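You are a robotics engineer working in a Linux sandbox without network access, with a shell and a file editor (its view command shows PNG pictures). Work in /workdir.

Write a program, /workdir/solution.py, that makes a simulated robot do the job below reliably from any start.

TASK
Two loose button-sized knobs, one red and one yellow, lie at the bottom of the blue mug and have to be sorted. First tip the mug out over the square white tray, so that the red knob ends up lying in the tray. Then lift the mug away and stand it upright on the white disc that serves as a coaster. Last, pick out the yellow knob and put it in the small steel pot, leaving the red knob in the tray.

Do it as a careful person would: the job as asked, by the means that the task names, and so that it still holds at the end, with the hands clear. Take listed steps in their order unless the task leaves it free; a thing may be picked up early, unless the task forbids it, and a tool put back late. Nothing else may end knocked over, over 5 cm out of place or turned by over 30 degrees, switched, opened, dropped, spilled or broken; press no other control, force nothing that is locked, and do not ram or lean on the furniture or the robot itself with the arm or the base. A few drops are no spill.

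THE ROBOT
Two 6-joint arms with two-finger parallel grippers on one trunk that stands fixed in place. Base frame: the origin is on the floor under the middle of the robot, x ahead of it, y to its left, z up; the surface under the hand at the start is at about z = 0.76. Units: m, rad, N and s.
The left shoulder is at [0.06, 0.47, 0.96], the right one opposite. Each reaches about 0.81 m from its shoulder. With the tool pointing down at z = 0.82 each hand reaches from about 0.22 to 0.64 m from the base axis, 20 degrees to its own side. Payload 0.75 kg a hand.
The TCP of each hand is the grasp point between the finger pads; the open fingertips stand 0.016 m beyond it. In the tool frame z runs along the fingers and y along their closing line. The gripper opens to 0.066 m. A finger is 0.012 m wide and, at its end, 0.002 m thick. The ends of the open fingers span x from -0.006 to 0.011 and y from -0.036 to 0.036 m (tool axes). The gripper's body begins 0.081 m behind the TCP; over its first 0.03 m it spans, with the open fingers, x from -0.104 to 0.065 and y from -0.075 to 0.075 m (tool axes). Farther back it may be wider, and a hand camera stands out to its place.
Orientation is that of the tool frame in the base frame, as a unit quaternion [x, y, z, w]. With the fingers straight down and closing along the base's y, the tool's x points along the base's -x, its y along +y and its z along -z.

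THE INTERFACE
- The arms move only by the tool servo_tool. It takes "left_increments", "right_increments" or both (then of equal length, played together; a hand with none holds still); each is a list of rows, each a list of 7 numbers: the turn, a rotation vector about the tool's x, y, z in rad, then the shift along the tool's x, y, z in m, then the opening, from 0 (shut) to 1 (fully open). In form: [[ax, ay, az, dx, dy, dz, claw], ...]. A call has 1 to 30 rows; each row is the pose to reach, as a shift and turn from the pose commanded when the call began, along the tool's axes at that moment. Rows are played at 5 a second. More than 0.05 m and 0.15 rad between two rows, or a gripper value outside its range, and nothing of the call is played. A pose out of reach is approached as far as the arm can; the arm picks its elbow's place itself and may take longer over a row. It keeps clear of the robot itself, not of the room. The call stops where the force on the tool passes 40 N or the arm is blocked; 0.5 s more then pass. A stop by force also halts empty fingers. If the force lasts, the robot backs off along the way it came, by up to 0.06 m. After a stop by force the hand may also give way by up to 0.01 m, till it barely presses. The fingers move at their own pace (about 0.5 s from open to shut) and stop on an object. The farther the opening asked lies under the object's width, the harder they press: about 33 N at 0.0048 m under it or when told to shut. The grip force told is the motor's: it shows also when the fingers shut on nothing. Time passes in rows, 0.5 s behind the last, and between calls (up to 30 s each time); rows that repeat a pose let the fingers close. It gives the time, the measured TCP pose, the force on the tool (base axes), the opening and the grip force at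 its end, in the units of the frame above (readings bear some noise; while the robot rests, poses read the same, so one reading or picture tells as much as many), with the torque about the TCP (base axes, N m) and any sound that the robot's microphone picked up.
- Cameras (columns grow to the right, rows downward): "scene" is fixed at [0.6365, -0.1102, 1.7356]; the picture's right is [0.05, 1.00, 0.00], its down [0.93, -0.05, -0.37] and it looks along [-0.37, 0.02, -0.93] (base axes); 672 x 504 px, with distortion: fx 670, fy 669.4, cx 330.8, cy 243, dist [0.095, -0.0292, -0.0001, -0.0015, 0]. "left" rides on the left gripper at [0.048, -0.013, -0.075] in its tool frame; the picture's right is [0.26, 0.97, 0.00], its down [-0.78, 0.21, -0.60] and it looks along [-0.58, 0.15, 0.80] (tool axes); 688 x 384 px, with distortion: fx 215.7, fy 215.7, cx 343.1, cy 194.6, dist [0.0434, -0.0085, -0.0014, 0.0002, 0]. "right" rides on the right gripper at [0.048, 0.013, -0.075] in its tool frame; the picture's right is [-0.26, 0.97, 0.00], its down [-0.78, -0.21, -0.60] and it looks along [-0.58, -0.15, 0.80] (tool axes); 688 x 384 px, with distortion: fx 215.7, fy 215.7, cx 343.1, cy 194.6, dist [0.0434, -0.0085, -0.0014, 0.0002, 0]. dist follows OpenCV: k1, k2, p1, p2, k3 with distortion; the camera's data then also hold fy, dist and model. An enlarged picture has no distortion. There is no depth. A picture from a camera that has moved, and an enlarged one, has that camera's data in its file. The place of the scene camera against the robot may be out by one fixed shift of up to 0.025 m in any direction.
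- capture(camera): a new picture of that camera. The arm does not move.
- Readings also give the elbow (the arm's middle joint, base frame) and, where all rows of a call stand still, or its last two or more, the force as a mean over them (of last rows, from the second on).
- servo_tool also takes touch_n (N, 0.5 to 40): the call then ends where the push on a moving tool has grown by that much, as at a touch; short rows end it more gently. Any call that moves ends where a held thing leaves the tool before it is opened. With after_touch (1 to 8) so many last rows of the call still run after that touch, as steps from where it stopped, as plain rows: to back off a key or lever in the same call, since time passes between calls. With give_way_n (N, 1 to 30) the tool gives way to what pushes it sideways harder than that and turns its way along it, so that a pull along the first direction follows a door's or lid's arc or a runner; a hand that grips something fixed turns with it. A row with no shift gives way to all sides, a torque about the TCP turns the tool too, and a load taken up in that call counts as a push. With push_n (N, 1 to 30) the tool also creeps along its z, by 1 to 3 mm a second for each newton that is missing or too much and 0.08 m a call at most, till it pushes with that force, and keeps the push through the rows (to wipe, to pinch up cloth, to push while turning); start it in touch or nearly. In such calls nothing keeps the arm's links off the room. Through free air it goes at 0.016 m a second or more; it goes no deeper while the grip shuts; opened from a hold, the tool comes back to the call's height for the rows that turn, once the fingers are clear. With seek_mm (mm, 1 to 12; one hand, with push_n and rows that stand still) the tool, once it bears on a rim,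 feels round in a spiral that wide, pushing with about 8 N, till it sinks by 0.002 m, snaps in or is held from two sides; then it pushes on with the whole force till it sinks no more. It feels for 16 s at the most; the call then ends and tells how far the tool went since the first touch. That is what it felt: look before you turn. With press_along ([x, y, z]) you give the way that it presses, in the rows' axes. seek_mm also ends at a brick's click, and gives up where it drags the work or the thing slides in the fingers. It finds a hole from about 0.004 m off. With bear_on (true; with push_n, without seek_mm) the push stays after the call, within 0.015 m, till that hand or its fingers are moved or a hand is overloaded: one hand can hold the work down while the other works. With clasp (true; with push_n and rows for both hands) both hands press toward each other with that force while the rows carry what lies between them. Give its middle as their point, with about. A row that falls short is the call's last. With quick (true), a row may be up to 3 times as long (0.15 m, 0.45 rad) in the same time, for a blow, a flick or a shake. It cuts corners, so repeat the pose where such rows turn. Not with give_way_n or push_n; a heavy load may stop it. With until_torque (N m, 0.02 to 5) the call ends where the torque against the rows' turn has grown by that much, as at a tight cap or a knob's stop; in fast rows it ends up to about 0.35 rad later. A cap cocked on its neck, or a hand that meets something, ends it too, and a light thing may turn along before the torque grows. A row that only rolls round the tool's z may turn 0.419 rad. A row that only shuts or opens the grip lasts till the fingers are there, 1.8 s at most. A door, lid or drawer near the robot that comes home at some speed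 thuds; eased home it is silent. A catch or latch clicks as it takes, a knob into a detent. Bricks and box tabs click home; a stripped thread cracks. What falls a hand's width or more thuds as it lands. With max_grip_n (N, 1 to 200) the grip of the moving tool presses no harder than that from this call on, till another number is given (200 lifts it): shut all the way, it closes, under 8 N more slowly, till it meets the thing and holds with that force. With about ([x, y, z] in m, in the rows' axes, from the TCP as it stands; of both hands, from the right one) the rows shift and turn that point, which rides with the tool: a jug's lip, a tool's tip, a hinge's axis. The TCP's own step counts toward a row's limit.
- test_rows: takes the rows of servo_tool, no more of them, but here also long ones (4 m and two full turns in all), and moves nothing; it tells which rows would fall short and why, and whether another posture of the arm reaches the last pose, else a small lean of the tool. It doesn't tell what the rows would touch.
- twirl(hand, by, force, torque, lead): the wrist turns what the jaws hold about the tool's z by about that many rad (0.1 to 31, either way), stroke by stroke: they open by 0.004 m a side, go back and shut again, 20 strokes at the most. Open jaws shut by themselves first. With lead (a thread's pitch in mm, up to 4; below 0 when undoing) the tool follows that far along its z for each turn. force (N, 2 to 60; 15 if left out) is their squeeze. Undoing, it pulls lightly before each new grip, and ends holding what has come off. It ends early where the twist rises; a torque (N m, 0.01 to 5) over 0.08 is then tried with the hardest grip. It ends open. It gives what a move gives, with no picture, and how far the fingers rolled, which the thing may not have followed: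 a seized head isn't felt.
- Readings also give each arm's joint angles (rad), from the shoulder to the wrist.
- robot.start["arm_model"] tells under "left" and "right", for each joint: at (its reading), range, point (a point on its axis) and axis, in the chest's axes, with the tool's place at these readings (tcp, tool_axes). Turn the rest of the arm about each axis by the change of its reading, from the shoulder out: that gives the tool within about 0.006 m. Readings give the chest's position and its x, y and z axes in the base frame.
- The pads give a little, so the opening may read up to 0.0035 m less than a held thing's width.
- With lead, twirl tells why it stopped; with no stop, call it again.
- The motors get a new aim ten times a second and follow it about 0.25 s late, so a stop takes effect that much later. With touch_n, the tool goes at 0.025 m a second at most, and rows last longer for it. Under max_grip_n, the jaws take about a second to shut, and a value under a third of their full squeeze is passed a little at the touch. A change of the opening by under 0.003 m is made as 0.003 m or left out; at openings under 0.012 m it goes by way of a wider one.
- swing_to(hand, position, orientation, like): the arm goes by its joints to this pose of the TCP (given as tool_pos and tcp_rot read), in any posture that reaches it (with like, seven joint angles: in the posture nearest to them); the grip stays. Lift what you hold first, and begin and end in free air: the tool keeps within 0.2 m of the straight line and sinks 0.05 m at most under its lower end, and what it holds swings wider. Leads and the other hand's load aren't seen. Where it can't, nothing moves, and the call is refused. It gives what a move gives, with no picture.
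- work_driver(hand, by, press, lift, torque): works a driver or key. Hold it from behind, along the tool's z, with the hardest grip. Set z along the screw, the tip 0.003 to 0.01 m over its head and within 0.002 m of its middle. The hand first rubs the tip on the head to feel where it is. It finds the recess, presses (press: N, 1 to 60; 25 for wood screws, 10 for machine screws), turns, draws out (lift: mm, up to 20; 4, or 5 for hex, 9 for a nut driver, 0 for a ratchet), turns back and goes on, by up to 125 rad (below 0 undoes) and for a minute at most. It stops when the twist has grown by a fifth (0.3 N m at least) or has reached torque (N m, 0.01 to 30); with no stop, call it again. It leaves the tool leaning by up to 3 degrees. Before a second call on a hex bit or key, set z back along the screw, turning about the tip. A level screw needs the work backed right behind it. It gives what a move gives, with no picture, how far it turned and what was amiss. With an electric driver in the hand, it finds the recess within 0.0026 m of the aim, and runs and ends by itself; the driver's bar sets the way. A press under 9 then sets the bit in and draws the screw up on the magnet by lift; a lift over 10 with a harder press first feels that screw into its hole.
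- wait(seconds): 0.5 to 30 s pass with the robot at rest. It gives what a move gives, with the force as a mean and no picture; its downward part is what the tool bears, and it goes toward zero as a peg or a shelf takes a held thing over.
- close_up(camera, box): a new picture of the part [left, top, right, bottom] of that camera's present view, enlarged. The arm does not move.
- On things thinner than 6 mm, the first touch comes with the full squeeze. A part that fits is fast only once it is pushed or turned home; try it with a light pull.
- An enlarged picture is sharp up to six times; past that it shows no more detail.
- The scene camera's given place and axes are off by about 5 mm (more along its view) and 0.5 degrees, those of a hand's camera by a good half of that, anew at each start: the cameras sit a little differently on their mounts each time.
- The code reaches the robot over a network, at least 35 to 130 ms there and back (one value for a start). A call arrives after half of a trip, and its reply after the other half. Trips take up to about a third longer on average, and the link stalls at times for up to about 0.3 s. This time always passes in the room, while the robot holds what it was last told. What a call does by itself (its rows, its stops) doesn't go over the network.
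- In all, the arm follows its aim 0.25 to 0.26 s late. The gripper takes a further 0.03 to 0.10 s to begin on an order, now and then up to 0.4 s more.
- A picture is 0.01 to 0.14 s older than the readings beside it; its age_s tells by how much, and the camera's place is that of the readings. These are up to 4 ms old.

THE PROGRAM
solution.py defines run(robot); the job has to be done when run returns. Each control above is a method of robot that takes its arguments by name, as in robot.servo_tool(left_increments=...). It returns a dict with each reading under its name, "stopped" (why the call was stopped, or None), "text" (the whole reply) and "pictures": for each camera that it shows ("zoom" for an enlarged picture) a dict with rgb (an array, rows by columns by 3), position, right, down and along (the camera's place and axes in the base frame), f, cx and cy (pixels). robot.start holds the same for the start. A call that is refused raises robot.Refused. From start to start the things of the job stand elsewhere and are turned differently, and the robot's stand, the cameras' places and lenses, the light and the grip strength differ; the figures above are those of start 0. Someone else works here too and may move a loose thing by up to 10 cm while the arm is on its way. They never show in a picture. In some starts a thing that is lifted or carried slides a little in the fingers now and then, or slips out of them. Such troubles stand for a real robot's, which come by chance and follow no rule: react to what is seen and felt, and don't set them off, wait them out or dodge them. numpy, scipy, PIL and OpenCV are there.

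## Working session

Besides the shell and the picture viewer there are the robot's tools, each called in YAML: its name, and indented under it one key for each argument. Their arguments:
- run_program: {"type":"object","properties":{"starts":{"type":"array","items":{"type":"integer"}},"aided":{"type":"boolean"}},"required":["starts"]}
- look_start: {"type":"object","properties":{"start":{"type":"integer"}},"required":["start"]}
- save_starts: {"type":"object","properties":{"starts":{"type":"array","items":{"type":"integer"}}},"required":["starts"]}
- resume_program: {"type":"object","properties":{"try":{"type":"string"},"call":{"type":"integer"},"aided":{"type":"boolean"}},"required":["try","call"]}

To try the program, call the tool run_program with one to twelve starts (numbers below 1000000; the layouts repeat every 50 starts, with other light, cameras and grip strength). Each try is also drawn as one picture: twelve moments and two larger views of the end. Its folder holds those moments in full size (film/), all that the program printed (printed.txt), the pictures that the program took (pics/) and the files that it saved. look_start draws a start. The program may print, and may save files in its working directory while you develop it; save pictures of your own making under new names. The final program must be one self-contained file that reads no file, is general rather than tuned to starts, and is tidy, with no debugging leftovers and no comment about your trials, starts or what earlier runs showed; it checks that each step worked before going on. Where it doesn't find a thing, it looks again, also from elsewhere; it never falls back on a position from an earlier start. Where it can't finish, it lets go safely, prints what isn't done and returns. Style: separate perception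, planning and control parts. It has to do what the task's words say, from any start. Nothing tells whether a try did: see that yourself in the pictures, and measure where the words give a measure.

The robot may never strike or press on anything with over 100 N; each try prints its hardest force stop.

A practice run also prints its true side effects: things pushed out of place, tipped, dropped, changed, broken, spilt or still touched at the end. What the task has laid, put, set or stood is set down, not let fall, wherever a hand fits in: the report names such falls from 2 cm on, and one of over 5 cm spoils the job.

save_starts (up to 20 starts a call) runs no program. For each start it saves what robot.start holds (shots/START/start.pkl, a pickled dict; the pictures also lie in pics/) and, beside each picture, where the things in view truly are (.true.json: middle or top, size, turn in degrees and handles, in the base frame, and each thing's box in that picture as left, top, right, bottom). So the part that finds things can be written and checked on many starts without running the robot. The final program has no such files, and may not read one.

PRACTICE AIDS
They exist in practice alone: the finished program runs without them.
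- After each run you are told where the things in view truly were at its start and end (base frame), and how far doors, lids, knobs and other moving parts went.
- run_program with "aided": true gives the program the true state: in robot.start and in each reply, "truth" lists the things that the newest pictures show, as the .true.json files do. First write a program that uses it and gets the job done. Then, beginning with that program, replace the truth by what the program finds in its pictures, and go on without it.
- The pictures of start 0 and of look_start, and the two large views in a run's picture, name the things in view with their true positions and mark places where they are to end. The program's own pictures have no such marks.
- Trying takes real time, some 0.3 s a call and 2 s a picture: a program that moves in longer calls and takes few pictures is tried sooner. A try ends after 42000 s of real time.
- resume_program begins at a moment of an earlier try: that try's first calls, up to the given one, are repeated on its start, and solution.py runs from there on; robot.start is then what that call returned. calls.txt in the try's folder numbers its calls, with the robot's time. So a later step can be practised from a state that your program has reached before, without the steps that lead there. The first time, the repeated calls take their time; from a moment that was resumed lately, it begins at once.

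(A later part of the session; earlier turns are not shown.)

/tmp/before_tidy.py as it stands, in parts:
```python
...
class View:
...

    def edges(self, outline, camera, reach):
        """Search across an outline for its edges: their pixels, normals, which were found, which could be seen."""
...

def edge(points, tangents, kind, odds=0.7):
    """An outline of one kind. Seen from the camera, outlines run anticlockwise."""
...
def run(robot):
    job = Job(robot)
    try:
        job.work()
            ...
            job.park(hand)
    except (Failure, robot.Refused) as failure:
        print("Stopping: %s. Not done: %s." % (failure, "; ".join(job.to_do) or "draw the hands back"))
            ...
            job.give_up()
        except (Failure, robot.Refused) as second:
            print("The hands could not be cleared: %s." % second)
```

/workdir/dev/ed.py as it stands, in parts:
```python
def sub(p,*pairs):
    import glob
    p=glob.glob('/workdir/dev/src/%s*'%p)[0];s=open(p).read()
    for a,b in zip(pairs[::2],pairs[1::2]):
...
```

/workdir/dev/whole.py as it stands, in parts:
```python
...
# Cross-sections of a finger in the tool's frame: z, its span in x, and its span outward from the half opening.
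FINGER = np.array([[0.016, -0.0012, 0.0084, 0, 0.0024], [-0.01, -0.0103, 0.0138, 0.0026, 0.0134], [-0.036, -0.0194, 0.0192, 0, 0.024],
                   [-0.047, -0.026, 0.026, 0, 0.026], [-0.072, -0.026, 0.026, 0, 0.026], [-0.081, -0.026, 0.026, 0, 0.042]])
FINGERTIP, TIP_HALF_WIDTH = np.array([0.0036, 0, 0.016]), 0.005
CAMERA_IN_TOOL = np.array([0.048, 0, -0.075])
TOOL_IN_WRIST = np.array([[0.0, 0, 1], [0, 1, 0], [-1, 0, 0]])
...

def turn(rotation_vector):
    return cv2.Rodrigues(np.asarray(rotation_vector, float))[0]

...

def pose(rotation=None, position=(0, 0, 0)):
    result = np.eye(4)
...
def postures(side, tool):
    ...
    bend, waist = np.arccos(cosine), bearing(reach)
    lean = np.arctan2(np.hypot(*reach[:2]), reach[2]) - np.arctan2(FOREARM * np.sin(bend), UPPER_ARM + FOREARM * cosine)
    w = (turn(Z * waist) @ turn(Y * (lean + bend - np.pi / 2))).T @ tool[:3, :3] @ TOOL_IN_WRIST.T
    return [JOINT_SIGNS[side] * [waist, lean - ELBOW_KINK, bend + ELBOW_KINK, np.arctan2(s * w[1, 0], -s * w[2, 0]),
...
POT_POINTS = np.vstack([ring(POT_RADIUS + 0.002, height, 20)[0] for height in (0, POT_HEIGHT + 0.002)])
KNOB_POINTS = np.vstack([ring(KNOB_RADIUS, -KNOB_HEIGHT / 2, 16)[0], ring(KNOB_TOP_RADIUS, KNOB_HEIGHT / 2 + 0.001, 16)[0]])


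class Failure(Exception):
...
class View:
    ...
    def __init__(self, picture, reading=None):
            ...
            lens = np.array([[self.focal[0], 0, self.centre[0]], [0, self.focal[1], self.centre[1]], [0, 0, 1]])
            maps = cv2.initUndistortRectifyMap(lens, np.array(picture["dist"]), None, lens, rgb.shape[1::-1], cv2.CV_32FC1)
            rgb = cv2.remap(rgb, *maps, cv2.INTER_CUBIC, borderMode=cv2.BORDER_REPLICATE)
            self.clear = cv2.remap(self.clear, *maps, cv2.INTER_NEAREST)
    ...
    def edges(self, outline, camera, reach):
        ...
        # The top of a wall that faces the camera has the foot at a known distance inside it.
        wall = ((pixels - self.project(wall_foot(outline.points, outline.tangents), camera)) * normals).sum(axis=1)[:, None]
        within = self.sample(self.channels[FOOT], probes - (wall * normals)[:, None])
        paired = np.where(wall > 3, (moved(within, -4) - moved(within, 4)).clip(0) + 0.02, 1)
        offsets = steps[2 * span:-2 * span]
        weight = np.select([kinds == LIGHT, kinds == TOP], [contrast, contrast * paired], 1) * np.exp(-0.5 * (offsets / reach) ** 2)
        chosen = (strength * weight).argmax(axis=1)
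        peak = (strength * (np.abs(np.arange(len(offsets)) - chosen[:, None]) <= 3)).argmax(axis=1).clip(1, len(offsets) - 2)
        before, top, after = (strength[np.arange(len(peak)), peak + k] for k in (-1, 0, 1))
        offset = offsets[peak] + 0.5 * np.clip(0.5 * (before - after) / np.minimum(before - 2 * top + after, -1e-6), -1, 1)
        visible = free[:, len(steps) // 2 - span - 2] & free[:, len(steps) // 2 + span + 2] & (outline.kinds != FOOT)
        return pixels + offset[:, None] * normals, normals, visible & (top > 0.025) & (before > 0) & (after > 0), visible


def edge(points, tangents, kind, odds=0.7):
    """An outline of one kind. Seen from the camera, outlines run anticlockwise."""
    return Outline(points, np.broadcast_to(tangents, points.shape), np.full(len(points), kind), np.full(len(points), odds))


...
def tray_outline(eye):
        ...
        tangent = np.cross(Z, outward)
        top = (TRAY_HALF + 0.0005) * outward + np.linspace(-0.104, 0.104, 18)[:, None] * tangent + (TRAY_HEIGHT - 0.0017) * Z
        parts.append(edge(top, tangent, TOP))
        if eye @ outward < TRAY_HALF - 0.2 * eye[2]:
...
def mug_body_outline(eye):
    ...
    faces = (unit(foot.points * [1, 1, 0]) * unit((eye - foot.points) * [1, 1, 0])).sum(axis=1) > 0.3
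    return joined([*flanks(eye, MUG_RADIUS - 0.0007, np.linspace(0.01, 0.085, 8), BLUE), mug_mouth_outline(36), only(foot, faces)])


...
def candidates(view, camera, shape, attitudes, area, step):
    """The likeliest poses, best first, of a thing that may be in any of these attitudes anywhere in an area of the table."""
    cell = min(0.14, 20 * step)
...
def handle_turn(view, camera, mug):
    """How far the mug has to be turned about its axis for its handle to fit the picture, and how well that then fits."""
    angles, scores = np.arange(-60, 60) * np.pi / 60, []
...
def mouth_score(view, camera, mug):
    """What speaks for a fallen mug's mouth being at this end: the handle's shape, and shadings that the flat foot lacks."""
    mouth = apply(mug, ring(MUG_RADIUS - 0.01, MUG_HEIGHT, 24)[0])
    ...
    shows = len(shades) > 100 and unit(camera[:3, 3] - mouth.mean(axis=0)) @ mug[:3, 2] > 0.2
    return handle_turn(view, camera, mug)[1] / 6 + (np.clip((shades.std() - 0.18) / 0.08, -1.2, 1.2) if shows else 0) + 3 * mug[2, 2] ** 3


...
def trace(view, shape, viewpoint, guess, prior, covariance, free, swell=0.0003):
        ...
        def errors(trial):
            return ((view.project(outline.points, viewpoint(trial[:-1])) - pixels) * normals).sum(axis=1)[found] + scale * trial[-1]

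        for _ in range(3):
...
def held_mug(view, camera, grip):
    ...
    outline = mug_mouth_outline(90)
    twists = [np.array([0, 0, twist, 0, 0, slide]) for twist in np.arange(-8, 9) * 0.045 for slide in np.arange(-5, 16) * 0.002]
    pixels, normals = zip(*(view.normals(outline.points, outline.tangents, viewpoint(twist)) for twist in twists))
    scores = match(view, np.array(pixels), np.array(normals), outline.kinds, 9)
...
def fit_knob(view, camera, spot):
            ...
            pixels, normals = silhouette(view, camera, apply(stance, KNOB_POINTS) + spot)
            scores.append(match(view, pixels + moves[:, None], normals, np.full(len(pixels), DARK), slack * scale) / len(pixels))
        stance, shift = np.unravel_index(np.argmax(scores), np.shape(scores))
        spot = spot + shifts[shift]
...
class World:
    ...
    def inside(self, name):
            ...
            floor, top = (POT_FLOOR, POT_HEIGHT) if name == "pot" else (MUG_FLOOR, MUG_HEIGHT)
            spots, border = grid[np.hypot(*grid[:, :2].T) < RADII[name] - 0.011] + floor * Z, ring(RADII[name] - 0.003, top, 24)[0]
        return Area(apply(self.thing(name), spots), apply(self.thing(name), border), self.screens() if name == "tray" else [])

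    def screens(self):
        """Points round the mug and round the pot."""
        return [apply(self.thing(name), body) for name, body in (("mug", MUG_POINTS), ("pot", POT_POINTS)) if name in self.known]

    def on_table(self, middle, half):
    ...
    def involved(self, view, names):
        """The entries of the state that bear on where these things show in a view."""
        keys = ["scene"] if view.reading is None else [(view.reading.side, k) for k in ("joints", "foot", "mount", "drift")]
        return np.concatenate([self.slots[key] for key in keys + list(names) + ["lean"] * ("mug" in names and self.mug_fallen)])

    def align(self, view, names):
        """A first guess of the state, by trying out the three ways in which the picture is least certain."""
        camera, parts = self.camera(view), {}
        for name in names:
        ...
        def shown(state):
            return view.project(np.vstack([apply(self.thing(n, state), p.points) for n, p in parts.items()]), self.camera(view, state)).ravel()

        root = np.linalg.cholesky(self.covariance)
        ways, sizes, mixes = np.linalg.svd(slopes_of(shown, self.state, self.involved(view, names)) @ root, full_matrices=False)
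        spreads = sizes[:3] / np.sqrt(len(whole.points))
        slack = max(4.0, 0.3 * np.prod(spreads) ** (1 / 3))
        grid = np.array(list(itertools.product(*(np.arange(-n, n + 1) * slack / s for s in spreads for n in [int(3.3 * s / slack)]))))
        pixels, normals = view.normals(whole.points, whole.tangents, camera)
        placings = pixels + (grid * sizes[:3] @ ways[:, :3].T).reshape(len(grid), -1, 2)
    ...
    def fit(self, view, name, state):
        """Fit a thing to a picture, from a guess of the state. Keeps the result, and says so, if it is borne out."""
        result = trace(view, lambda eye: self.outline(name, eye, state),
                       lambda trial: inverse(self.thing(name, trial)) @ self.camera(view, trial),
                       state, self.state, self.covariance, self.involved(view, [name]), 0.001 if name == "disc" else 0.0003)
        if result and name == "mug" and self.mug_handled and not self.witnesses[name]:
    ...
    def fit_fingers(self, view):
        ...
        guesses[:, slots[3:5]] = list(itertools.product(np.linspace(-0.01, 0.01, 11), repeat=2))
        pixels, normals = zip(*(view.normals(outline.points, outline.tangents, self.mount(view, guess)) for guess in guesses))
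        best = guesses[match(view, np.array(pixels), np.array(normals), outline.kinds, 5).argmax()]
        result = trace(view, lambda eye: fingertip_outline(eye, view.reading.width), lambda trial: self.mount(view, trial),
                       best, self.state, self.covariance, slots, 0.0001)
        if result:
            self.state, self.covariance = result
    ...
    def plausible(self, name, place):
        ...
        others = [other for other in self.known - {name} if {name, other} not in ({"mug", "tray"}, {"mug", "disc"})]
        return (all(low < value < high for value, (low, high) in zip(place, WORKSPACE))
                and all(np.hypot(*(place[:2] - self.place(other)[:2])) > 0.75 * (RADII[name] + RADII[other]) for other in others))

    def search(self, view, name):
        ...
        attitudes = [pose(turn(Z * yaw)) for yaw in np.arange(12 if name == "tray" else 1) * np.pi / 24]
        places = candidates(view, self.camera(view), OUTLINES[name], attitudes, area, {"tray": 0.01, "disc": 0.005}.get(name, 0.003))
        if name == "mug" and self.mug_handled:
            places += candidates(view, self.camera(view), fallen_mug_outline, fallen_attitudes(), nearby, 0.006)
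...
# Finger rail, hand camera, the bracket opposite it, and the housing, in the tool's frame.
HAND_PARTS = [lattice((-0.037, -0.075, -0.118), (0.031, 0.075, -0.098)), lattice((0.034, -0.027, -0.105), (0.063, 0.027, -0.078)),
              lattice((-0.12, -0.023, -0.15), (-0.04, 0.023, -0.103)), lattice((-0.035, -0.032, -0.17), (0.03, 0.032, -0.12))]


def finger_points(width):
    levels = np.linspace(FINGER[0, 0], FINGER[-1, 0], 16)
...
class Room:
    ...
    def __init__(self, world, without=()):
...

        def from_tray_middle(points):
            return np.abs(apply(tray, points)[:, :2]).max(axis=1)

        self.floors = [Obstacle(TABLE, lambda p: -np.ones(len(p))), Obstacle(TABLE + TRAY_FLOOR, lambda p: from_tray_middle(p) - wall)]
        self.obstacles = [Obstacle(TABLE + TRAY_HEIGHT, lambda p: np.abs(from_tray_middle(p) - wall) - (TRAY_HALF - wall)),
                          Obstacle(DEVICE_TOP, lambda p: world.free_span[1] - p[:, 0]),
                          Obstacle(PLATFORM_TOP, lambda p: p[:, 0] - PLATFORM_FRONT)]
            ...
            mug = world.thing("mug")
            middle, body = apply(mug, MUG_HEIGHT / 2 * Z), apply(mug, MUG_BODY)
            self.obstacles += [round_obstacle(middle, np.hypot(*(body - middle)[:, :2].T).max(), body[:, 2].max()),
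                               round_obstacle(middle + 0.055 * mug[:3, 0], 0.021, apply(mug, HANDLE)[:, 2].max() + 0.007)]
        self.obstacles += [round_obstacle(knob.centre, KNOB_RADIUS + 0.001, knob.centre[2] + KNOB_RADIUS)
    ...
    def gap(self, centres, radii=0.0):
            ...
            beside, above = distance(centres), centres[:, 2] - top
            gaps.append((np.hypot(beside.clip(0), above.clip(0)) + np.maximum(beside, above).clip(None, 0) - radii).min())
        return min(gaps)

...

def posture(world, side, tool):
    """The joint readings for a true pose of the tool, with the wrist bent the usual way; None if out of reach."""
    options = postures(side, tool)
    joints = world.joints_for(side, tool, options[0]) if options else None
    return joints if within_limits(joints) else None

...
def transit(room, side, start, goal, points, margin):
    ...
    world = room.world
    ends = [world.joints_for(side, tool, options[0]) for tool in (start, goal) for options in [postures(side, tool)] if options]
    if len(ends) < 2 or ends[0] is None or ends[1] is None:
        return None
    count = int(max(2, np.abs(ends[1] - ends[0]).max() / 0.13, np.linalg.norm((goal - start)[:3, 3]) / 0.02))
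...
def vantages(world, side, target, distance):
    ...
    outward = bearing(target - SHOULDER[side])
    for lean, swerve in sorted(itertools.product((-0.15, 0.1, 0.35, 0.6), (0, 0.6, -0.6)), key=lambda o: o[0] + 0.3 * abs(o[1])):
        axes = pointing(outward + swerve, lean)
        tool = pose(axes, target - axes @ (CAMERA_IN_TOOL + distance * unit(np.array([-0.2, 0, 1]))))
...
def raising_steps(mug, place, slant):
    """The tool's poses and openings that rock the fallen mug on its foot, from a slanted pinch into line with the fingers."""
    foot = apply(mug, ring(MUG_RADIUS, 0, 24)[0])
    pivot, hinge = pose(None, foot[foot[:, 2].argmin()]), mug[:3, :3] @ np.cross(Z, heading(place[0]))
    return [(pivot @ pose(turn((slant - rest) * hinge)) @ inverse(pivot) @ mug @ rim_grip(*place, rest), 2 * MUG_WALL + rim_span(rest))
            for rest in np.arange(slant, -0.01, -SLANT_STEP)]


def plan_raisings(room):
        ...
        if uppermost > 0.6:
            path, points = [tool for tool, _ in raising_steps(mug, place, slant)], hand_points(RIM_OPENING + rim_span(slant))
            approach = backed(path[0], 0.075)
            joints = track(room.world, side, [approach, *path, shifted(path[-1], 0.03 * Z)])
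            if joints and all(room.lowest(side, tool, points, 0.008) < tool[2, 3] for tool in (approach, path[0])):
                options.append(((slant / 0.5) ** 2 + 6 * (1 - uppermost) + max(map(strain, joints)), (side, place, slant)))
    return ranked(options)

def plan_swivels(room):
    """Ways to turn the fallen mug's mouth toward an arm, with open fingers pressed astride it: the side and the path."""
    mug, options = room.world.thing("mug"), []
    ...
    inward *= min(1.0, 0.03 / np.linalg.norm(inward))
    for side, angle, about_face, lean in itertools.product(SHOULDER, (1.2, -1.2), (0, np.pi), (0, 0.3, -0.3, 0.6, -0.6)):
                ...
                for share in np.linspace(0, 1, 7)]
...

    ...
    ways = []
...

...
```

```bash
cd /workdir && python3 - <<'E'
import sys; sys.path.insert(0,'/workdir/dev')
from ed import sub
sub('a_','''FINGER = np.array([[0.016, -0.0012, 0.0084, 0, 0.0024], [-0.01, -0.0103, 0.0138, 0.0026, 0.0134], [-0.036, -0.0194, 0.0192, 0, 0.024],
                   [-0.047, -0.026, 0.026, 0, 0.026], [-0.072, -0.026, 0.026, 0, 0.026], [-0.081, -0.026, 0.026, 0, 0.042]])
''','''FINGER = np.array([[0.016, -0.0012, 0.0084, 0, 0.0024], [-0.01, -0.0103, 0.0138, 0.0026, 0.0134],
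                   [-0.036, -0.0194, 0.0192, 0, 0.024], [-0.047, -0.026, 0.026, 0, 0.026],
                   [-0.072, -0.026, 0.026, 0, 0.026], [-0.081, -0.026, 0.026, 0, 0.042]])
''','''KNOB_POINTS = np.vstack([ring(KNOB_RADIUS, -KNOB_HEIGHT / 2, 16)[0], ring(KNOB_TOP_RADIUS, KNOB_HEIGHT / 2 + 0.001, 16)[0]])
''','''KNOB_POINTS = np.vstack([ring(KNOB_RADIUS, -KNOB_HEIGHT / 2, 16)[0],
                         ring(KNOB_TOP_RADIUS, KNOB_HEIGHT / 2 + 0.001, 16)[0]])
''','''def turn(rotation_vector):
''','''def level_length(v):
    """The length of a vector, or of each of many, seen from above."""
    return np.hypot(v[..., 0], v[..., 1])


def turn(rotation_vector):
''','''def pose(rotation=None''','''def angle_between(a, b):
    """The angle between two sets of axes, or those of two poses."""
    return np.linalg.norm(turn_vector(b[:3, :3] @ a[:3, :3].T))


def pose(rotation=None''','''    lean = np.arctan2(np.hypot(*reach[:2]), reach[2]) - np.arctan2(FOREARM * np.sin(bend), UPPER_ARM + FOREARM * cosine)
''','''    lean = np.arctan2(level_length(reach), reach[2]) - np.arctan2(FOREARM * np.sin(bend), UPPER_ARM + FOREARM * cosine)
''')

sub('b_','''            maps = cv2.initUndistortRectifyMap(lens, np.array(picture["dist"]), None, lens, rgb.shape[1::-1], cv2.CV_32FC1)
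''','''            distortion = np.array(picture["dist"])
            maps = cv2.initUndistortRectifyMap(lens, distortion, None, lens, rgb.shape[1::-1], cv2.CV_32FC1)
''','''        wall = ((pixels - self.project(wall_foot(outline.points, outline.tangents), camera)) * normals).sum(axis=1)[:, None]
''','''        feet = self.project(wall_foot(outline.points, outline.tangents), camera)
        wall = ((pixels - feet) * normals).sum(axis=1)[:, None]
''','''        weight = np.select([kinds == LIGHT, kinds == TOP], [contrast, contrast * paired], 1) * np.exp(-0.5 * (offsets / reach) ** 2)
        chosen = (strength * weight).argmax(axis=1)
        peak = (strength * (np.abs(np.arange(len(offsets)) - chosen[:, None]) <= 3)).argmax(axis=1).clip(1, len(offsets) - 2)
''','''        nearness = np.exp(-0.5 * (offsets / reach) ** 2)
        weight = np.select([kinds == LIGHT, kinds == TOP], [contrast, contrast * paired], 1) * nearness
        chosen = np.abs(np.arange(len(offsets)) - (strength * weight).argmax(axis=1)[:, None]) <= 3
        peak = (strength * chosen).argmax(axis=1).clip(1, len(offsets) - 2)
''','''        offset = offsets[peak] + 0.5 * np.clip(0.5 * (before - after) / np.minimum(before - 2 * top + after, -1e-6), -1, 1)
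''','''        curvature = np.minimum(before - 2 * top + after, -1e-6)
        offset = offsets[peak] + 0.5 * np.clip(0.5 * (before - after) / curvature, -1, 1)
''','''        return pixels + offset[:, None] * normals, normals, visible & (top > 0.025) & (before > 0) & (after > 0), visible
''','''        found = visible & (top > 0.025) & (before > 0) & (after > 0)
        return pixels + offset[:, None] * normals, normals, found, visible
''','''    return Outline(points, np.broadcast_to(tangents, points.shape), np.full(len(points), kind), np.full(len(points), odds))
''','''    count = len(points)
    return Outline(points, np.broadcast_to(tangents, points.shape), np.full(count, kind), np.full(count, odds))
''','''        top = (TRAY_HALF + 0.0005) * outward + np.linspace(-0.104, 0.104, 18)[:, None] * tangent + (TRAY_HEIGHT - 0.0017) * Z
''','''        middle = (TRAY_HALF + 0.0005) * outward + (TRAY_HEIGHT - 0.0017) * Z
        top = middle + np.linspace(-0.104, 0.104, 18)[:, None] * tangent
''','''    return joined([*flanks(eye, MUG_RADIUS - 0.0007, np.linspace(0.01, 0.085, 8), BLUE), mug_mouth_outline(36), only(foot, faces)])
''','''    sides = flanks(eye, MUG_RADIUS - 0.0007, np.linspace(0.01, 0.085, 8), BLUE)
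    return joined([*sides, mug_mouth_outline(36), only(foot, faces)])
''','''"""The likeliest poses, best first, of a thing that may be in any of these attitudes anywhere in an area of the table."""''',
'''"""The likeliest poses, best first, of a thing in any of these attitudes anywhere in an area of the table."""''',
'''"""How far the mug has to be turned about its axis for its handle to fit the picture, and how well that then fits."""''',
'''"""How far the mug has to turn about its axis for its handle to fit the picture, and how well that then fits."""''',
'''"""What speaks for a fallen mug's mouth being at this end: the handle's shape, and shadings that the flat foot lacks."""''',
'''"""What speaks for a fallen mug's mouth being at this end: the handle, shadings that the foot lacks, the tilt."""''',
'''    return handle_turn(view, camera, mug)[1] / 6 + (np.clip((shades.std() - 0.18) / 0.08, -1.2, 1.2) if shows else 0) + 3 * mug[2, 2] ** 3
''','''    hollow = np.clip((shades.std() - 0.18) / 0.08, -1.2, 1.2) if shows else 0
    return handle_turn(view, camera, mug)[1] / 6 + hollow + 3 * mug[2, 2] ** 3
''','''            return ((view.project(outline.points, viewpoint(trial[:-1])) - pixels) * normals).sum(axis=1)[found] + scale * trial[-1]
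''','''            shown = view.project(outline.points, viewpoint(trial[:-1]))
            return ((shown - pixels) * normals).sum(axis=1)[found] + scale * trial[-1]
''','''    twists = [np.array([0, 0, twist, 0, 0, slide]) for twist in np.arange(-8, 9) * 0.045 for slide in np.arange(-5, 16) * 0.002]
''','''    rolls, slides = np.arange(-8, 9) * 0.045, np.arange(-5, 16) * 0.002
    twists = [np.array([0, 0, roll, 0, 0, slide]) for roll in rolls for slide in slides]
''','''            scores.append(match(view, pixels + moves[:, None], normals, np.full(len(pixels), DARK), slack * scale) / len(pixels))
''','''            kinds = np.full(len(pixels), DARK)
            scores.append(match(view, pixels + moves[:, None], normals, kinds, slack * scale) / len(pixels))
''','''            spots, border = grid[np.hypot(*grid[:, :2].T) < RADII[name] - 0.011] + floor * Z, ring(RADII[name] - 0.003, top, 24)[0]
        return Area(apply(self.thing(name), spots), apply(self.thing(name), border), self.screens() if name == "tray" else [])
''','''            spots = grid[level_length(grid) < RADII[name] - 0.011] + floor * Z
            border = ring(RADII[name] - 0.003, top, 24)[0]
        place = self.thing(name)
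        return Area(apply(place, spots), apply(place, border), self.screens() if name == "tray" else [])
''','''        return [apply(self.thing(name), body) for name, body in (("mug", MUG_POINTS), ("pot", POT_POINTS)) if name in self.known]
''','''        bodies = {"mug": MUG_POINTS, "pot": POT_POINTS}
        return [apply(self.thing(name), body) for name, body in bodies.items() if name in self.known]
''','''        keys = ["scene"] if view.reading is None else [(view.reading.side, k) for k in ("joints", "foot", "mount", "drift")]
        return np.concatenate([self.slots[key] for key in keys + list(names) + ["lean"] * ("mug" in names and self.mug_fallen)])
''','''        keys = ["scene"]
        if view.reading is not None:
            keys = [(view.reading.side, part) for part in ("joints", "foot", "mount", "drift")]
        keys += list(names) + ["lean"] * ("mug" in names and self.mug_fallen)
        return np.concatenate([self.slots[key] for key in keys])
''','''            return view.project(np.vstack([apply(self.thing(n, state), p.points) for n, p in parts.items()]), self.camera(view, state)).ravel()
''','''            points = np.vstack([apply(self.thing(name, state), part.points) for name, part in parts.items()])
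            return view.project(points, self.camera(view, state)).ravel()
''','''        ways, sizes, mixes = np.linalg.svd(slopes_of(shown, self.state, self.involved(view, names)) @ root, full_matrices=False)
''','''        slopes = slopes_of(shown, self.state, self.involved(view, names))
        ways, sizes, mixes = np.linalg.svd(slopes @ root, full_matrices=False)
''','''        grid = np.array(list(itertools.product(*(np.arange(-n, n + 1) * slack / s for s in spreads for n in [int(3.3 * s / slack)]))))
''','''        counts = (3.3 * spreads / slack).astype(int)
        grid = np.array(list(itertools.product(*(range(-count, count + 1) for count in counts)))) * slack / spreads
''','''        result = trace(view, lambda eye: self.outline(name, eye, state),
''','''        swell = 0.001 if name == "disc" else 0.0003
        result = trace(view, lambda eye: self.outline(name, eye, state),
''','''self.involved(view, [name]), 0.001 if name == "disc" else 0.0003)''','''self.involved(view, [name]), swell)''',
'''        pixels, normals = zip(*(view.normals(outline.points, outline.tangents, self.mount(view, guess)) for guess in guesses))
''','''        mounts = [self.mount(view, guess) for guess in guesses]
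        pixels, normals = zip(*(view.normals(outline.points, outline.tangents, mount) for mount in mounts))
''','''        result = trace(view, lambda eye: fingertip_outline(eye, view.reading.width), lambda trial: self.mount(view, trial),
                       best, self.state, self.covariance, slots, 0.0001)
''','''        result = trace(view, lambda eye: fingertip_outline(eye, view.reading.width),
                       lambda trial: self.mount(view, trial), best, self.state, self.covariance, slots, 0.0001)
''','''        return (all(low < value < high for value, (low, high) in zip(place, WORKSPACE))
                and all(np.hypot(*(place[:2] - self.place(other)[:2])) > 0.75 * (RADII[name] + RADII[other]) for other in others))
''','''        apart = all(level_length(place - self.place(other)) > 0.75 * (RADII[name] + RADII[other]) for other in others)
        return apart and all(low < value < high for value, (low, high) in zip(place, WORKSPACE))
''','''        places = candidates(view, self.camera(view), OUTLINES[name], attitudes, area, {"tray": 0.01, "disc": 0.005}.get(name, 0.003))
''','''        step = {"tray": 0.01, "disc": 0.005}.get(name, 0.003)
        places = candidates(view, self.camera(view), OUTLINES[name], attitudes, area, step)
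''')

sub('c_','''HAND_PARTS = [lattice((-0.037, -0.075, -0.118), (0.031, 0.075, -0.098)), lattice((0.034, -0.027, -0.105), (0.063, 0.027, -0.078)),
              lattice((-0.12, -0.023, -0.15), (-0.04, 0.023, -0.103)), lattice((-0.035, -0.032, -0.17), (0.03, 0.032, -0.12))]
''','''HAND_PARTS = [lattice((-0.037, -0.075, -0.118), (0.031, 0.075, -0.098)),
              lattice((0.034, -0.027, -0.105), (0.063, 0.027, -0.078)),
              lattice((-0.12, -0.023, -0.15), (-0.04, 0.023, -0.103)),
              lattice((-0.035, -0.032, -0.17), (0.03, 0.032, -0.12))]
''','''        def from_tray_middle(points):
            return np.abs(apply(tray, points)[:, :2]).max(axis=1)

        self.floors = [Obstacle(TABLE, lambda p: -np.ones(len(p))), Obstacle(TABLE + TRAY_FLOOR, lambda p: from_tray_middle(p) - wall)]
        self.obstacles = [Obstacle(TABLE + TRAY_HEIGHT, lambda p: np.abs(from_tray_middle(p) - wall) - (TRAY_HALF - wall)),
''','''        def beyond_wall(points):
            return np.abs(apply(tray, points)[:, :2]).max(axis=1) - wall

        self.floors = [Obstacle(TABLE, lambda p: -np.ones(len(p))), Obstacle(TABLE + TRAY_FLOOR, beyond_wall)]
        self.obstacles = [Obstacle(TABLE + TRAY_HEIGHT, lambda p: np.abs(beyond_wall(p)) - (TRAY_HALF - wall)),
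''','''            middle, body = apply(mug, MUG_HEIGHT / 2 * Z), apply(mug, MUG_BODY)
''','''            middle, body, handle = apply(mug, MUG_HEIGHT / 2 * Z), apply(mug, MUG_BODY), apply(mug, HANDLE)
''','''0.021, apply(mug, HANDLE)[:, 2].max() + 0.007)]''','''0.021, handle[:, 2].max() + 0.007)]''',
'''            gaps.append((np.hypot(beside.clip(0), above.clip(0)) + np.maximum(beside, above).clip(None, 0) - radii).min())
''','''            outside, inside = np.hypot(beside.clip(0), above.clip(0)), np.maximum(beside, above).clip(None, 0)
            gaps.append((outside + inside - radii).min())
''','''    ends = [world.joints_for(side, tool, options[0]) for tool in (start, goal) for options in [postures(side, tool)] if options]
    if len(ends) < 2 or ends[0] is None or ends[1] is None:
''','''    ends = [usual_joints(world, side, tool) for tool in (start, goal)]
    if ends[0] is None or ends[1] is None:
''','''def posture(world, side, tool):
    """The joint readings for a true pose of the tool, with the wrist bent the usual way; None if out of reach."""
    options = postures(side, tool)
    joints = world.joints_for(side, tool, options[0]) if options else None
''','''def usual_joints(world, side, tool):
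    """The joint readings for a true pose of the tool, with the wrist bent the usual way; None if out of reach."""
    options = postures(side, tool)
    return world.joints_for(side, tool, options[0]) if options else None


def posture(world, side, tool):
    """The same, if the joints stay well within their ranges."""
    joints = usual_joints(world, side, tool)
''','''    for lean, swerve in sorted(itertools.product((-0.15, 0.1, 0.35, 0.6), (0, 0.6, -0.6)), key=lambda o: o[0] + 0.3 * abs(o[1])):
''','''    choices = itertools.product((-0.15, 0.1, 0.35, 0.6), (0, 0.6, -0.6))
    for lean, swerve in sorted(choices, key=lambda choice: choice[0] + 0.3 * abs(choice[1])):
''','''"""The tool's poses and openings that rock the fallen mug on its foot, from a slanted pinch into line with the fingers."""''',
'''"""The tool's poses and openings that rock the fallen mug on its foot, from a slanted pinch to a straight one."""''',
'''    return [(pivot @ pose(turn((slant - rest) * hinge)) @ inverse(pivot) @ mug @ rim_grip(*place, rest), 2 * MUG_WALL + rim_span(rest))
            for rest in np.arange(slant, -0.01, -SLANT_STEP)]
''','''    steps = []
    for rest in np.arange(slant, -0.01, -SLANT_STEP):
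        rocked = pivot @ pose(turn((slant - rest) * hinge)) @ inverse(pivot) @ mug
        steps.append((rocked @ rim_grip(*place, rest), 2 * MUG_WALL + rim_span(rest)))
    return steps
''','''            path, points = [tool for tool, _ in raising_steps(mug, place, slant)], hand_points(RIM_OPENING + rim_span(slant))
            approach = backed(path[0], 0.075)
''','''            path = [tool for tool, _ in raising_steps(mug, place, slant)]
            approach, points = backed(path[0], 0.075), hand_points(RIM_OPENING + rim_span(slant))
''','''                options.append(((slant / 0.5) ** 2 + 6 * (1 - uppermost) + max(map(strain, joints)), (side, place, slant)))
''','''                cost = (slant / 0.5) ** 2 + 6 * (1 - uppermost) + max(map(strain, joints))
                options.append((cost, (side, place, slant)))
''','''"""Ways to turn the fallen mug's mouth toward an arm, with open fingers pressed astride it: the side and the path."""''',
'''"""Ways to turn the fallen mug's mouth toward an arm, with open fingers pressed astride it: side and path."""''',
'''    for side, angle, about_face, lean in itertools.product(SHOULDER, (1.2, -1.2), (0, np.pi), (0, 0.3, -0.3, 0.6, -0.6)):
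        path = [backed(pose(pointing(bearing(mug[:3, 2]) + about_face + share * angle, lean), tips + share * inward), FINGERTIP[2])
''','''    azimuths = bearing(mug[:3, 2]) + np.array([0, np.pi])
    for side, angle, azimuth, lean in itertools.product(SHOULDER, (1.2, -1.2), azimuths, (0, 0.3, -0.3, 0.6, -0.6)):
        path = [backed(pose(pointing(azimuth + share * angle, lean), tips + share * inward), FINGERTIP[2])
''','''"""Free spots, in the tray or beside it, where the right hand can leave the mug and the left can take it, the best first."""''',
'''"""Free spots, in the tray or beside it, where both hands reach the mug, the best first."""''',
'''            options.append((np.square((reach - [0.5, 0.52]).clip(0) / 0.05).sum() + np.square(max(0, 0.045 - gap) / 0.015), spot))
''','''            stretch = np.square((reach - [0.5, 0.52]).clip(0) / 0.05).sum()
            options.append((stretch + np.square(max(0, 0.045 - gap) / 0.015), spot))
''','''                options.append((cost + 0.3 * (offset != 0) + 4 * max(0, 1 - min(gap, play) / 0.007) ** 2, Pinch(axes, offset, opening)))
''','''                tightness = max(0, 1 - min(gap, play) / 0.007) ** 2
                options.append((cost + 0.3 * (offset != 0) + 4 * tightness, Pinch(axes, offset, opening)))
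''','''(cost + 0.1 * np.linalg.norm(turn_vector(axes @ start[:3, :3].T)) + 30''','''(cost + 0.1 * angle_between(start, axes) + 30''',
'''0.15 * np.linalg.norm(twist_between(start, mug @ grip)[:3])''','''0.15 * angle_between(start, mug @ grip)''')

sub('d_','''            for body in ([] if view.reading is hand.reading else hand.bodies()) + ([apply(hand.tool, hand.load)] if hand.hold else []):
                view.hide(body, camera)
''','''            if view.reading is not hand.reading:
                for body in hand.bodies():
                    view.hide(body, camera)
            if hand.hold:
                view.hide(apply(hand.tool, hand.load), camera)
''')

sub('e_','''            if "mug" not in seen and height < 0.06 or np.linalg.norm(shift[3:]) > 0.02 or np.linalg.norm(shift[:3]) > 0.3:
''','''            moved = np.linalg.norm(shift[3:]) > 0.02 or np.linalg.norm(shift[:3]) > 0.3
            if moved or ("mug" not in seen and height < 0.06):
''','''        self.world.assume("mug", upright(apply(mug, MUG_HEIGHT / 2 * Z), bearing(mug[:3, 0])), [spread, spread, 25 * spread])
''','''        standing = upright(apply(mug, MUG_HEIGHT / 2 * Z), bearing(mug[:3, 0]))
        self.world.assume("mug", standing, [spread, spread, 25 * spread])
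''','''        way = next(filter(None, (plan_set_down(room, hand.side, hand.tool, hand.hold.grip, *choice) for choice in choices)), None)
''','''        ways = (plan_set_down(room, hand.side, hand.tool, hand.hold.grip, spot, margin) for spot, margin in choices)
        way = next(filter(None, ways), None)
''','''        hand = self.left
        self.hold_mug(lambda room, grip: plan_tipping(room, hand.side, backed(self.world.thing("mug") @ grip, 0.03), grip))
''','''        def allows_tipping(room, grip):
            return plan_tipping(room, "left", backed(self.world.thing("mug") @ grip, 0.03), grip)

        hand = self.left
        self.hold_mug(allows_tipping)
''','''        return "mug" in world.known and not world.mug_fallen and np.hypot(*(world.place("mug") - world.place("disc"))[:2]) < 0.014
''','''        standing = "mug" in world.known and not world.mug_fallen
        return standing and level_length(world.place("mug") - world.place("disc")) < 0.014
''','''        return self.overlook(hand, knob.centre, 0.19, choice) and knob in self.spot_knobs(hand.side, lambda: self.world.around(knob))
''','''        arrived = self.overlook(hand, knob.centre, 0.19, choice)
        return arrived and knob in self.spot_knobs(hand.side, lambda: self.world.around(knob))
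''','''        for middle in sorted(middles, key=lambda point: np.linalg.norm(point - (world.place("tray") + world.place("pot")) / 2)):
''','''        likeliest = (world.place("tray") + world.place("pot")) / 2
        for middle in sorted(middles, key=lambda point: np.linalg.norm(point - likeliest)):
''','''        hand, clear = self.left, self.colours_are_clear() and np.ptp([k.centre for k in self.world.knobs], axis=0).max() > 0.03
''','''        apart = np.ptp([other.centre for other in self.world.knobs], axis=0).max() > 0.03
        hand, clear = self.left, apart and self.colours_are_clear()
''','''round(np.linalg.norm(turn_vector(option.axes @ hand.tool[:3, :3].T)), 2))''','''round(angle_between(hand.tool, option.axes), 2))''',
'''round(np.linalg.norm(turn_vector((option[0] @ inverse(hand.tool))[:3, :3])), 2))''','''round(angle_between(hand.tool, option[0]), 2))''')
E
grep -n 'np.hypot(\*' dev/src/*.py | cut -c9-170
```

```text
b_view.py:148:    distance = np.hypot(*eye[:2])
b_view.py:191:    return joined([rim, only(floor, np.hypot(*at_rim[:, :2].T) < POT_RADIUS - 0.004)])
b_view.py:548:        return "disc" in self.known and np.hypot(*(point[:2] - self.state[self.slots["disc"][:2]])) < DISC_RADIUS
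b_view.py:579:            bare &= np.hypot(*(spots - self.place(name))[:, :2].T) > RADII[name] + 0.007
b_view.py:668:                farther = np.hypot(*(points - origin)[:, :2].T) > np.hypot(*origin[:2]) - RADII[other]
c_plan.py:44:    return Obstacle(top, lambda p: np.hypot(*(p[:, :2] - centre[:2]).T) - radius)
c_plan.py:67:            self.obstacles += [round_obstacle(middle, np.hypot(*(body - middle)[:, :2].T).max(), body[:, 2].max()),
c_plan.py:263:        gap = min(room.gap(spot + foot), np.hypot(*(spot - world.place("disc"))[:2]) - DISC_RADIUS - MUG_RADIUS)
c_plan.py:265:            reach = np.array([np.hypot(*(spot - shoulder)[:2]) for shoulder in SHOULDER.values()])
c_plan.py:316:            miss = np.hypot(*(lip - 0.045 * heading(direction) - tray[:3, 3])[:2])
c_plan.py:387:        reach = max(np.hypot(*(spot - shoulder)[:2]) for shoulder in SHOULDER.values())
d_control.py:55:        lever = np.hypot(*((wrist + tool[:3, 3]) / 2 - SHOULDER[self.side])[:2]) * (1 + 0.2 * laden)
e_job.py:140:            if name in seen and turn_seen and np.hypot(*(self.world.place(name) - target)[:2]) < 0.04:
```

```bash
cd /workdir && python3 - <<'E'
import sys; sys.path.insert(0,'/workdir/dev')
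from ed import sub
sub('b_','np.hypot(*eye[:2])','level_length(eye)','np.hypot(*at_rim[:, :2].T)','level_length(at_rim)',
'np.hypot(*(point[:2] - self.state[self.slots["disc"][:2]]))','level_length(point[:2] - self.place("disc")[:2])',
'np.hypot(*(spots - self.place(name))[:, :2].T)','level_length(spots - self.place(name))',
'np.hypot(*(points - origin)[:, :2].T) > np.hypot(*origin[:2])','level_length(points - origin) > level_length(origin)')
sub('c_','np.hypot(*(p[:, :2] - centre[:2]).T)','level_length(p - centre)','np.hypot(*(body - middle)[:, :2].T)','level_length(body - middle)',
'np.hypot(*(spot - world.place("disc"))[:2])','level_length(spot - world.place("disc"))',
'np.array([np.hypot(*(spot - shoulder)[:2]) for','np.array([level_length(spot - shoulder) for',
'np.hypot(*(lip - 0.045 * heading(direction) - tray[:3, 3])[:2])','level_length(lip - 0.045 * heading(direction) - tray[:3, 3])',
'max(np.hypot(*(spot - shoulder)[:2]) for','max(level_length(spot - shoulder) for')
sub('d_','np.hypot(*((wrist + tool[:3, 3]) / 2 - SHOULDER[self.side])[:2])','level_length((wrist + tool[:3, 3]) / 2 - SHOULDER[self.side])')
sub('e_','np.hypot(*(self.world.place(name) - target)[:2])','level_length(self.world.place(name) - target)')

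p='/workdir/dev/src/b_view.py';s=open(p).read()
a=s.index('    def edges(self, outline, camera, reach):');b=s.index('def edge(points, tangents, kind')
s=s[:a]+'''    def profiles(self, kinds, probes, normals):
        """What each kind's channel shows along rows of probes, smoothed along the outline."""
        sideways, values = (normals[:, ::-1] * [1, -1])[:, None], np.zeros(probes.shape[:2])
        for kind in np.unique(kinds):
            rows = kinds == kind
            values[rows] = np.mean([self.sample(self.channels[kind], probes[rows] + k * sideways[rows])
                                    for k in (-1.5, 0, 1.5)], axis=0)
        return values

    def edges(self, outline, camera, reach):
        """Search across an outline for its edges: their pixels, normals, which were found, which could be seen."""
        pixels, normals = self.normals(outline.points, outline.tangents, camera)
        nearest = np.linalg.norm(outline.points - camera[:3, 3], axis=1).min()
        span = int(np.clip(0.006 * self.focal[0] / nearest, 4, 24))
        steps = np.arange(-2 * reach - 2 * span, 2 * reach + 2 * span + 1) / 2
        offsets, kinds = steps[2 * span:-2 * span], outline.kinds[:, None]
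        probes = pixels[:, None] + steps[:, None] * normals[:, None]
        profile, free = self.profiles(outline.kinds, probes, normals), self.sample(self.clear, probes) > 0

        def moved(table, by):
            """A table's values so many half pixels outward of each offset."""
            return table[:, 2 * span + by:len(steps) - 2 * span + by]

        strength = edge_strength(kinds, lambda by: moved(profile, by), span) * (moved(free, -span) & moved(free, span))
        # A white thing's border leads from bright to dark, unlike the shadings within it.
        contrast = moved(profile, -2) / (np.abs(np.minimum(moved(profile, 2), moved(profile, 4))) + 0.08)
        # The top of a wall that faces the camera has the foot at a known distance inside it.
        feet = self.project(wall_foot(outline.points, outline.tangents), camera)
        wall = ((pixels - feet) * normals).sum(axis=1)[:, None]
        within = self.sample(self.channels[FOOT], probes - (wall * normals)[:, None])
        paired = np.where(wall > 3, (moved(within, -4) - moved(within, 4)).clip(0) + 0.02, 1)
        weight = np.select([kinds == LIGHT, kinds == TOP], [contrast, contrast * paired], 1)
        offset, height = peaks(offsets, strength, weight * np.exp(-0.5 * (offsets / reach) ** 2))
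        middle = len(steps) // 2
        visible = free[:, middle - span - 2] & free[:, middle + span + 2] & (outline.kinds != FOOT)
        return pixels + offset[:, None] * normals, normals, visible & (height > 0.025), visible


def edge_strength(kinds, at, span):
    """How clearly edges of these kinds show, where `at(n)` gives the values n half pixels outward."""
    step = at(-2) - at(2)
    ridge = (at(-1) + at(1) - at(-span) - at(span)) / 2 - 0.3 * np.abs(at(-span) - at(span))
    half = max(2, round(0.4 * span))
    rise = at(2 - half) - np.max([at(-by) for by in range(2 + half, 2 * span)], axis=0)
    rim = (rise.clip(0) + (at(half - 2) - at(half + 2)).clip(0)) / 1.5
    return np.select([kinds == RIM, kinds == GLINT], [rim, np.maximum(2 * ridge, np.abs(step))], step)


def peaks(offsets, strength, weight):
    """The place and height of each row's weightiest peak; the height is 0 where the row has none."""
    chosen = np.abs(np.arange(len(offsets)) - (strength * weight).argmax(axis=1)[:, None]) <= 3
    peak = (strength * chosen).argmax(axis=1).clip(1, len(offsets) - 2)
    before, top, after = (strength[np.arange(len(peak)), peak + k] for k in (-1, 0, 1))
    curvature = np.minimum(before - 2 * top + after, -1e-6)
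    return offsets[peak] + 0.5 * np.clip(0.5 * (before - after) / curvature, -1, 1), top * ((before > 0) & (after > 0))


'''+s[b:]
open(p,'w').write(s)
sub('e_','''    except (Failure, robot.Refused) as failure:''','''    except troubles as failure:''','''        except (Failure, robot.Refused) as second:''','''        except troubles as second:''',
'''    job = Job(robot)
    try:''','''    job, troubles = Job(robot), (Failure, robot.Refused, np.linalg.LinAlgError)
    try:''')
E
dev/build.sh; awk 'length($0)>120 {print substr(FILENAME,9,1) FNR"|"$0}' dev/src/*.py
cat > dev/regress.py <<'E'
"""compare an older build with the present one on recorded looks and plans: regress.py OLD.py RUNDIR..."""
import sys,pickle,importlib.util,copy,glob,cv2,numpy as np
def load(p,n):
    s=importlib.util.spec_from_file_location(n,p);m=importlib.util.module_from_spec(s);s.loader.exec_module(m);return m
A,B=load(sys.argv[1],'a'),load('/workdir/dev/whole.py','b')
def make(M,r):
    pic=dict(r['picture']);pic['rgb']=cv2.imdecode(pic['rgb'],1)
    v=M.View(pic,r['reading'] and M.Reading(*r['reading']));v.clear=cv2.imdecode(r['clear'],0)
    W=M.World();W.__dict__.update(copy.deepcopy(r['world']));W.knobs=[M.Knob(*k) for k in W.knobs];return v,W
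def flat(x):
    if x is None: return [np.array([-9.])]
    if isinstance(x,str): return [np.array([float(len(x))])]
    if isinstance(x,(list,tuple)): return [np.array([float(len(x))])]+[y for e in x for y in flat(e)]
    return [np.ravel(np.asarray(x,float))]
def outcome(M,r,plans):
    v,W=make(M,r)
    if r['tag']=='held': return M.held_mug(v,W.mount(v),r['grip'])
    if r['tag']=='knob':
        ks=M.find_knobs(v,W.camera(v),M.Area(*r['area']));o=[(k.place,k.yellowness) for k in ks]
        if plans and ks:
            R=M.Room(W,without=W.knobs);t=M.Job.lookout('left')
            o+=[M.plan_knob_pinches(R,'left',ks[0])[:3],M.plan_drags(R,'left',ks[0])[:2],M.plan_clear_spots(R)[:2],M.plan_lowering(R,'left',t,W.place('pot')+.05*M.Z,M.hand_points(.02),.08)]
        return o
    o=[sorted(W.observe(v,r['wanted'])),W.state]
    if plans and np.isfinite(W.free_span[0]) and 'mug' in W.known:
        R=M.Room(W,without=['mug'])
        if W.mug_fallen: o+=[M.plan_raisings(R)[:3],M.plan_swivels(R)[:2],M.raising_steps(W.thing('mug'),(1.,1),.48)]
        else:
            g=M.plan_rim_grips(R,'left');o+=[g[:3],M.plan_handover(R)[:2],list(M.vantages(W,'left',W.place('tray'),.3))]
            if g: t=M.backed(W.thing('mug')@g[0],.03);o+=[M.plan_tipping(R,'left',t,g[0]),M.plan_set_down(R,'left',t,g[0],W.place('disc'),.02)]
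        o.append(M.Room(W).gap(M.apply(M.Job.lookout('left',z=.9),M.hand_points(.02))))
    return o
for d in sys.argv[2:]:
    worst=n=0;last={}
    with open(d+'/looks.pkl','rb') as f:
        while True:
            try: r=pickle.load(f)
            except EOFError: break
            key=(r['tag'],bool(r['world']['state'][r['world']['slots']['lean']].any()));plans=r['n']-last.get(key,-99)>25
            if plans: last[key]=r['n']
            a,b=(np.concatenate(flat(outcome(M,r,plans))) for M in (A,B));n+=1
            e=np.abs(a-b).max() if a.shape==b.shape else np.inf
            if e>1e-5: print('  differs',r['tag'],r['n'],e)
            worst=max(worst,e)
    print(d,n,'looks, worst difference %.1e'%worst)
E
(python3 dev/regress.py /tmp/before_tidy.py runs/034_start107 & python3 dev/regress.py /tmp/before_tidy.py runs/033_start104 & python3 dev/regress.py /tmp/before_tidy.py $(ls -d runs/026_* | head -1); wait) 2>&1 | tail -20
```

```text
runs/033_start104 59 looks, worst difference 0.0e+00
runs/034_start107 62 looks, worst difference 0.0e+00
runs/026_start52 69 looks, worst difference 0.0e+00
```

```bash
cd /workdir
sed -i "s/'overlook','spot_knobs','work'/'overlook','spot_knobs','work','view_tray_from_right'/" dev/wrap.py; cp dev/drv.py solution.py
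```

```text
(no output)
```

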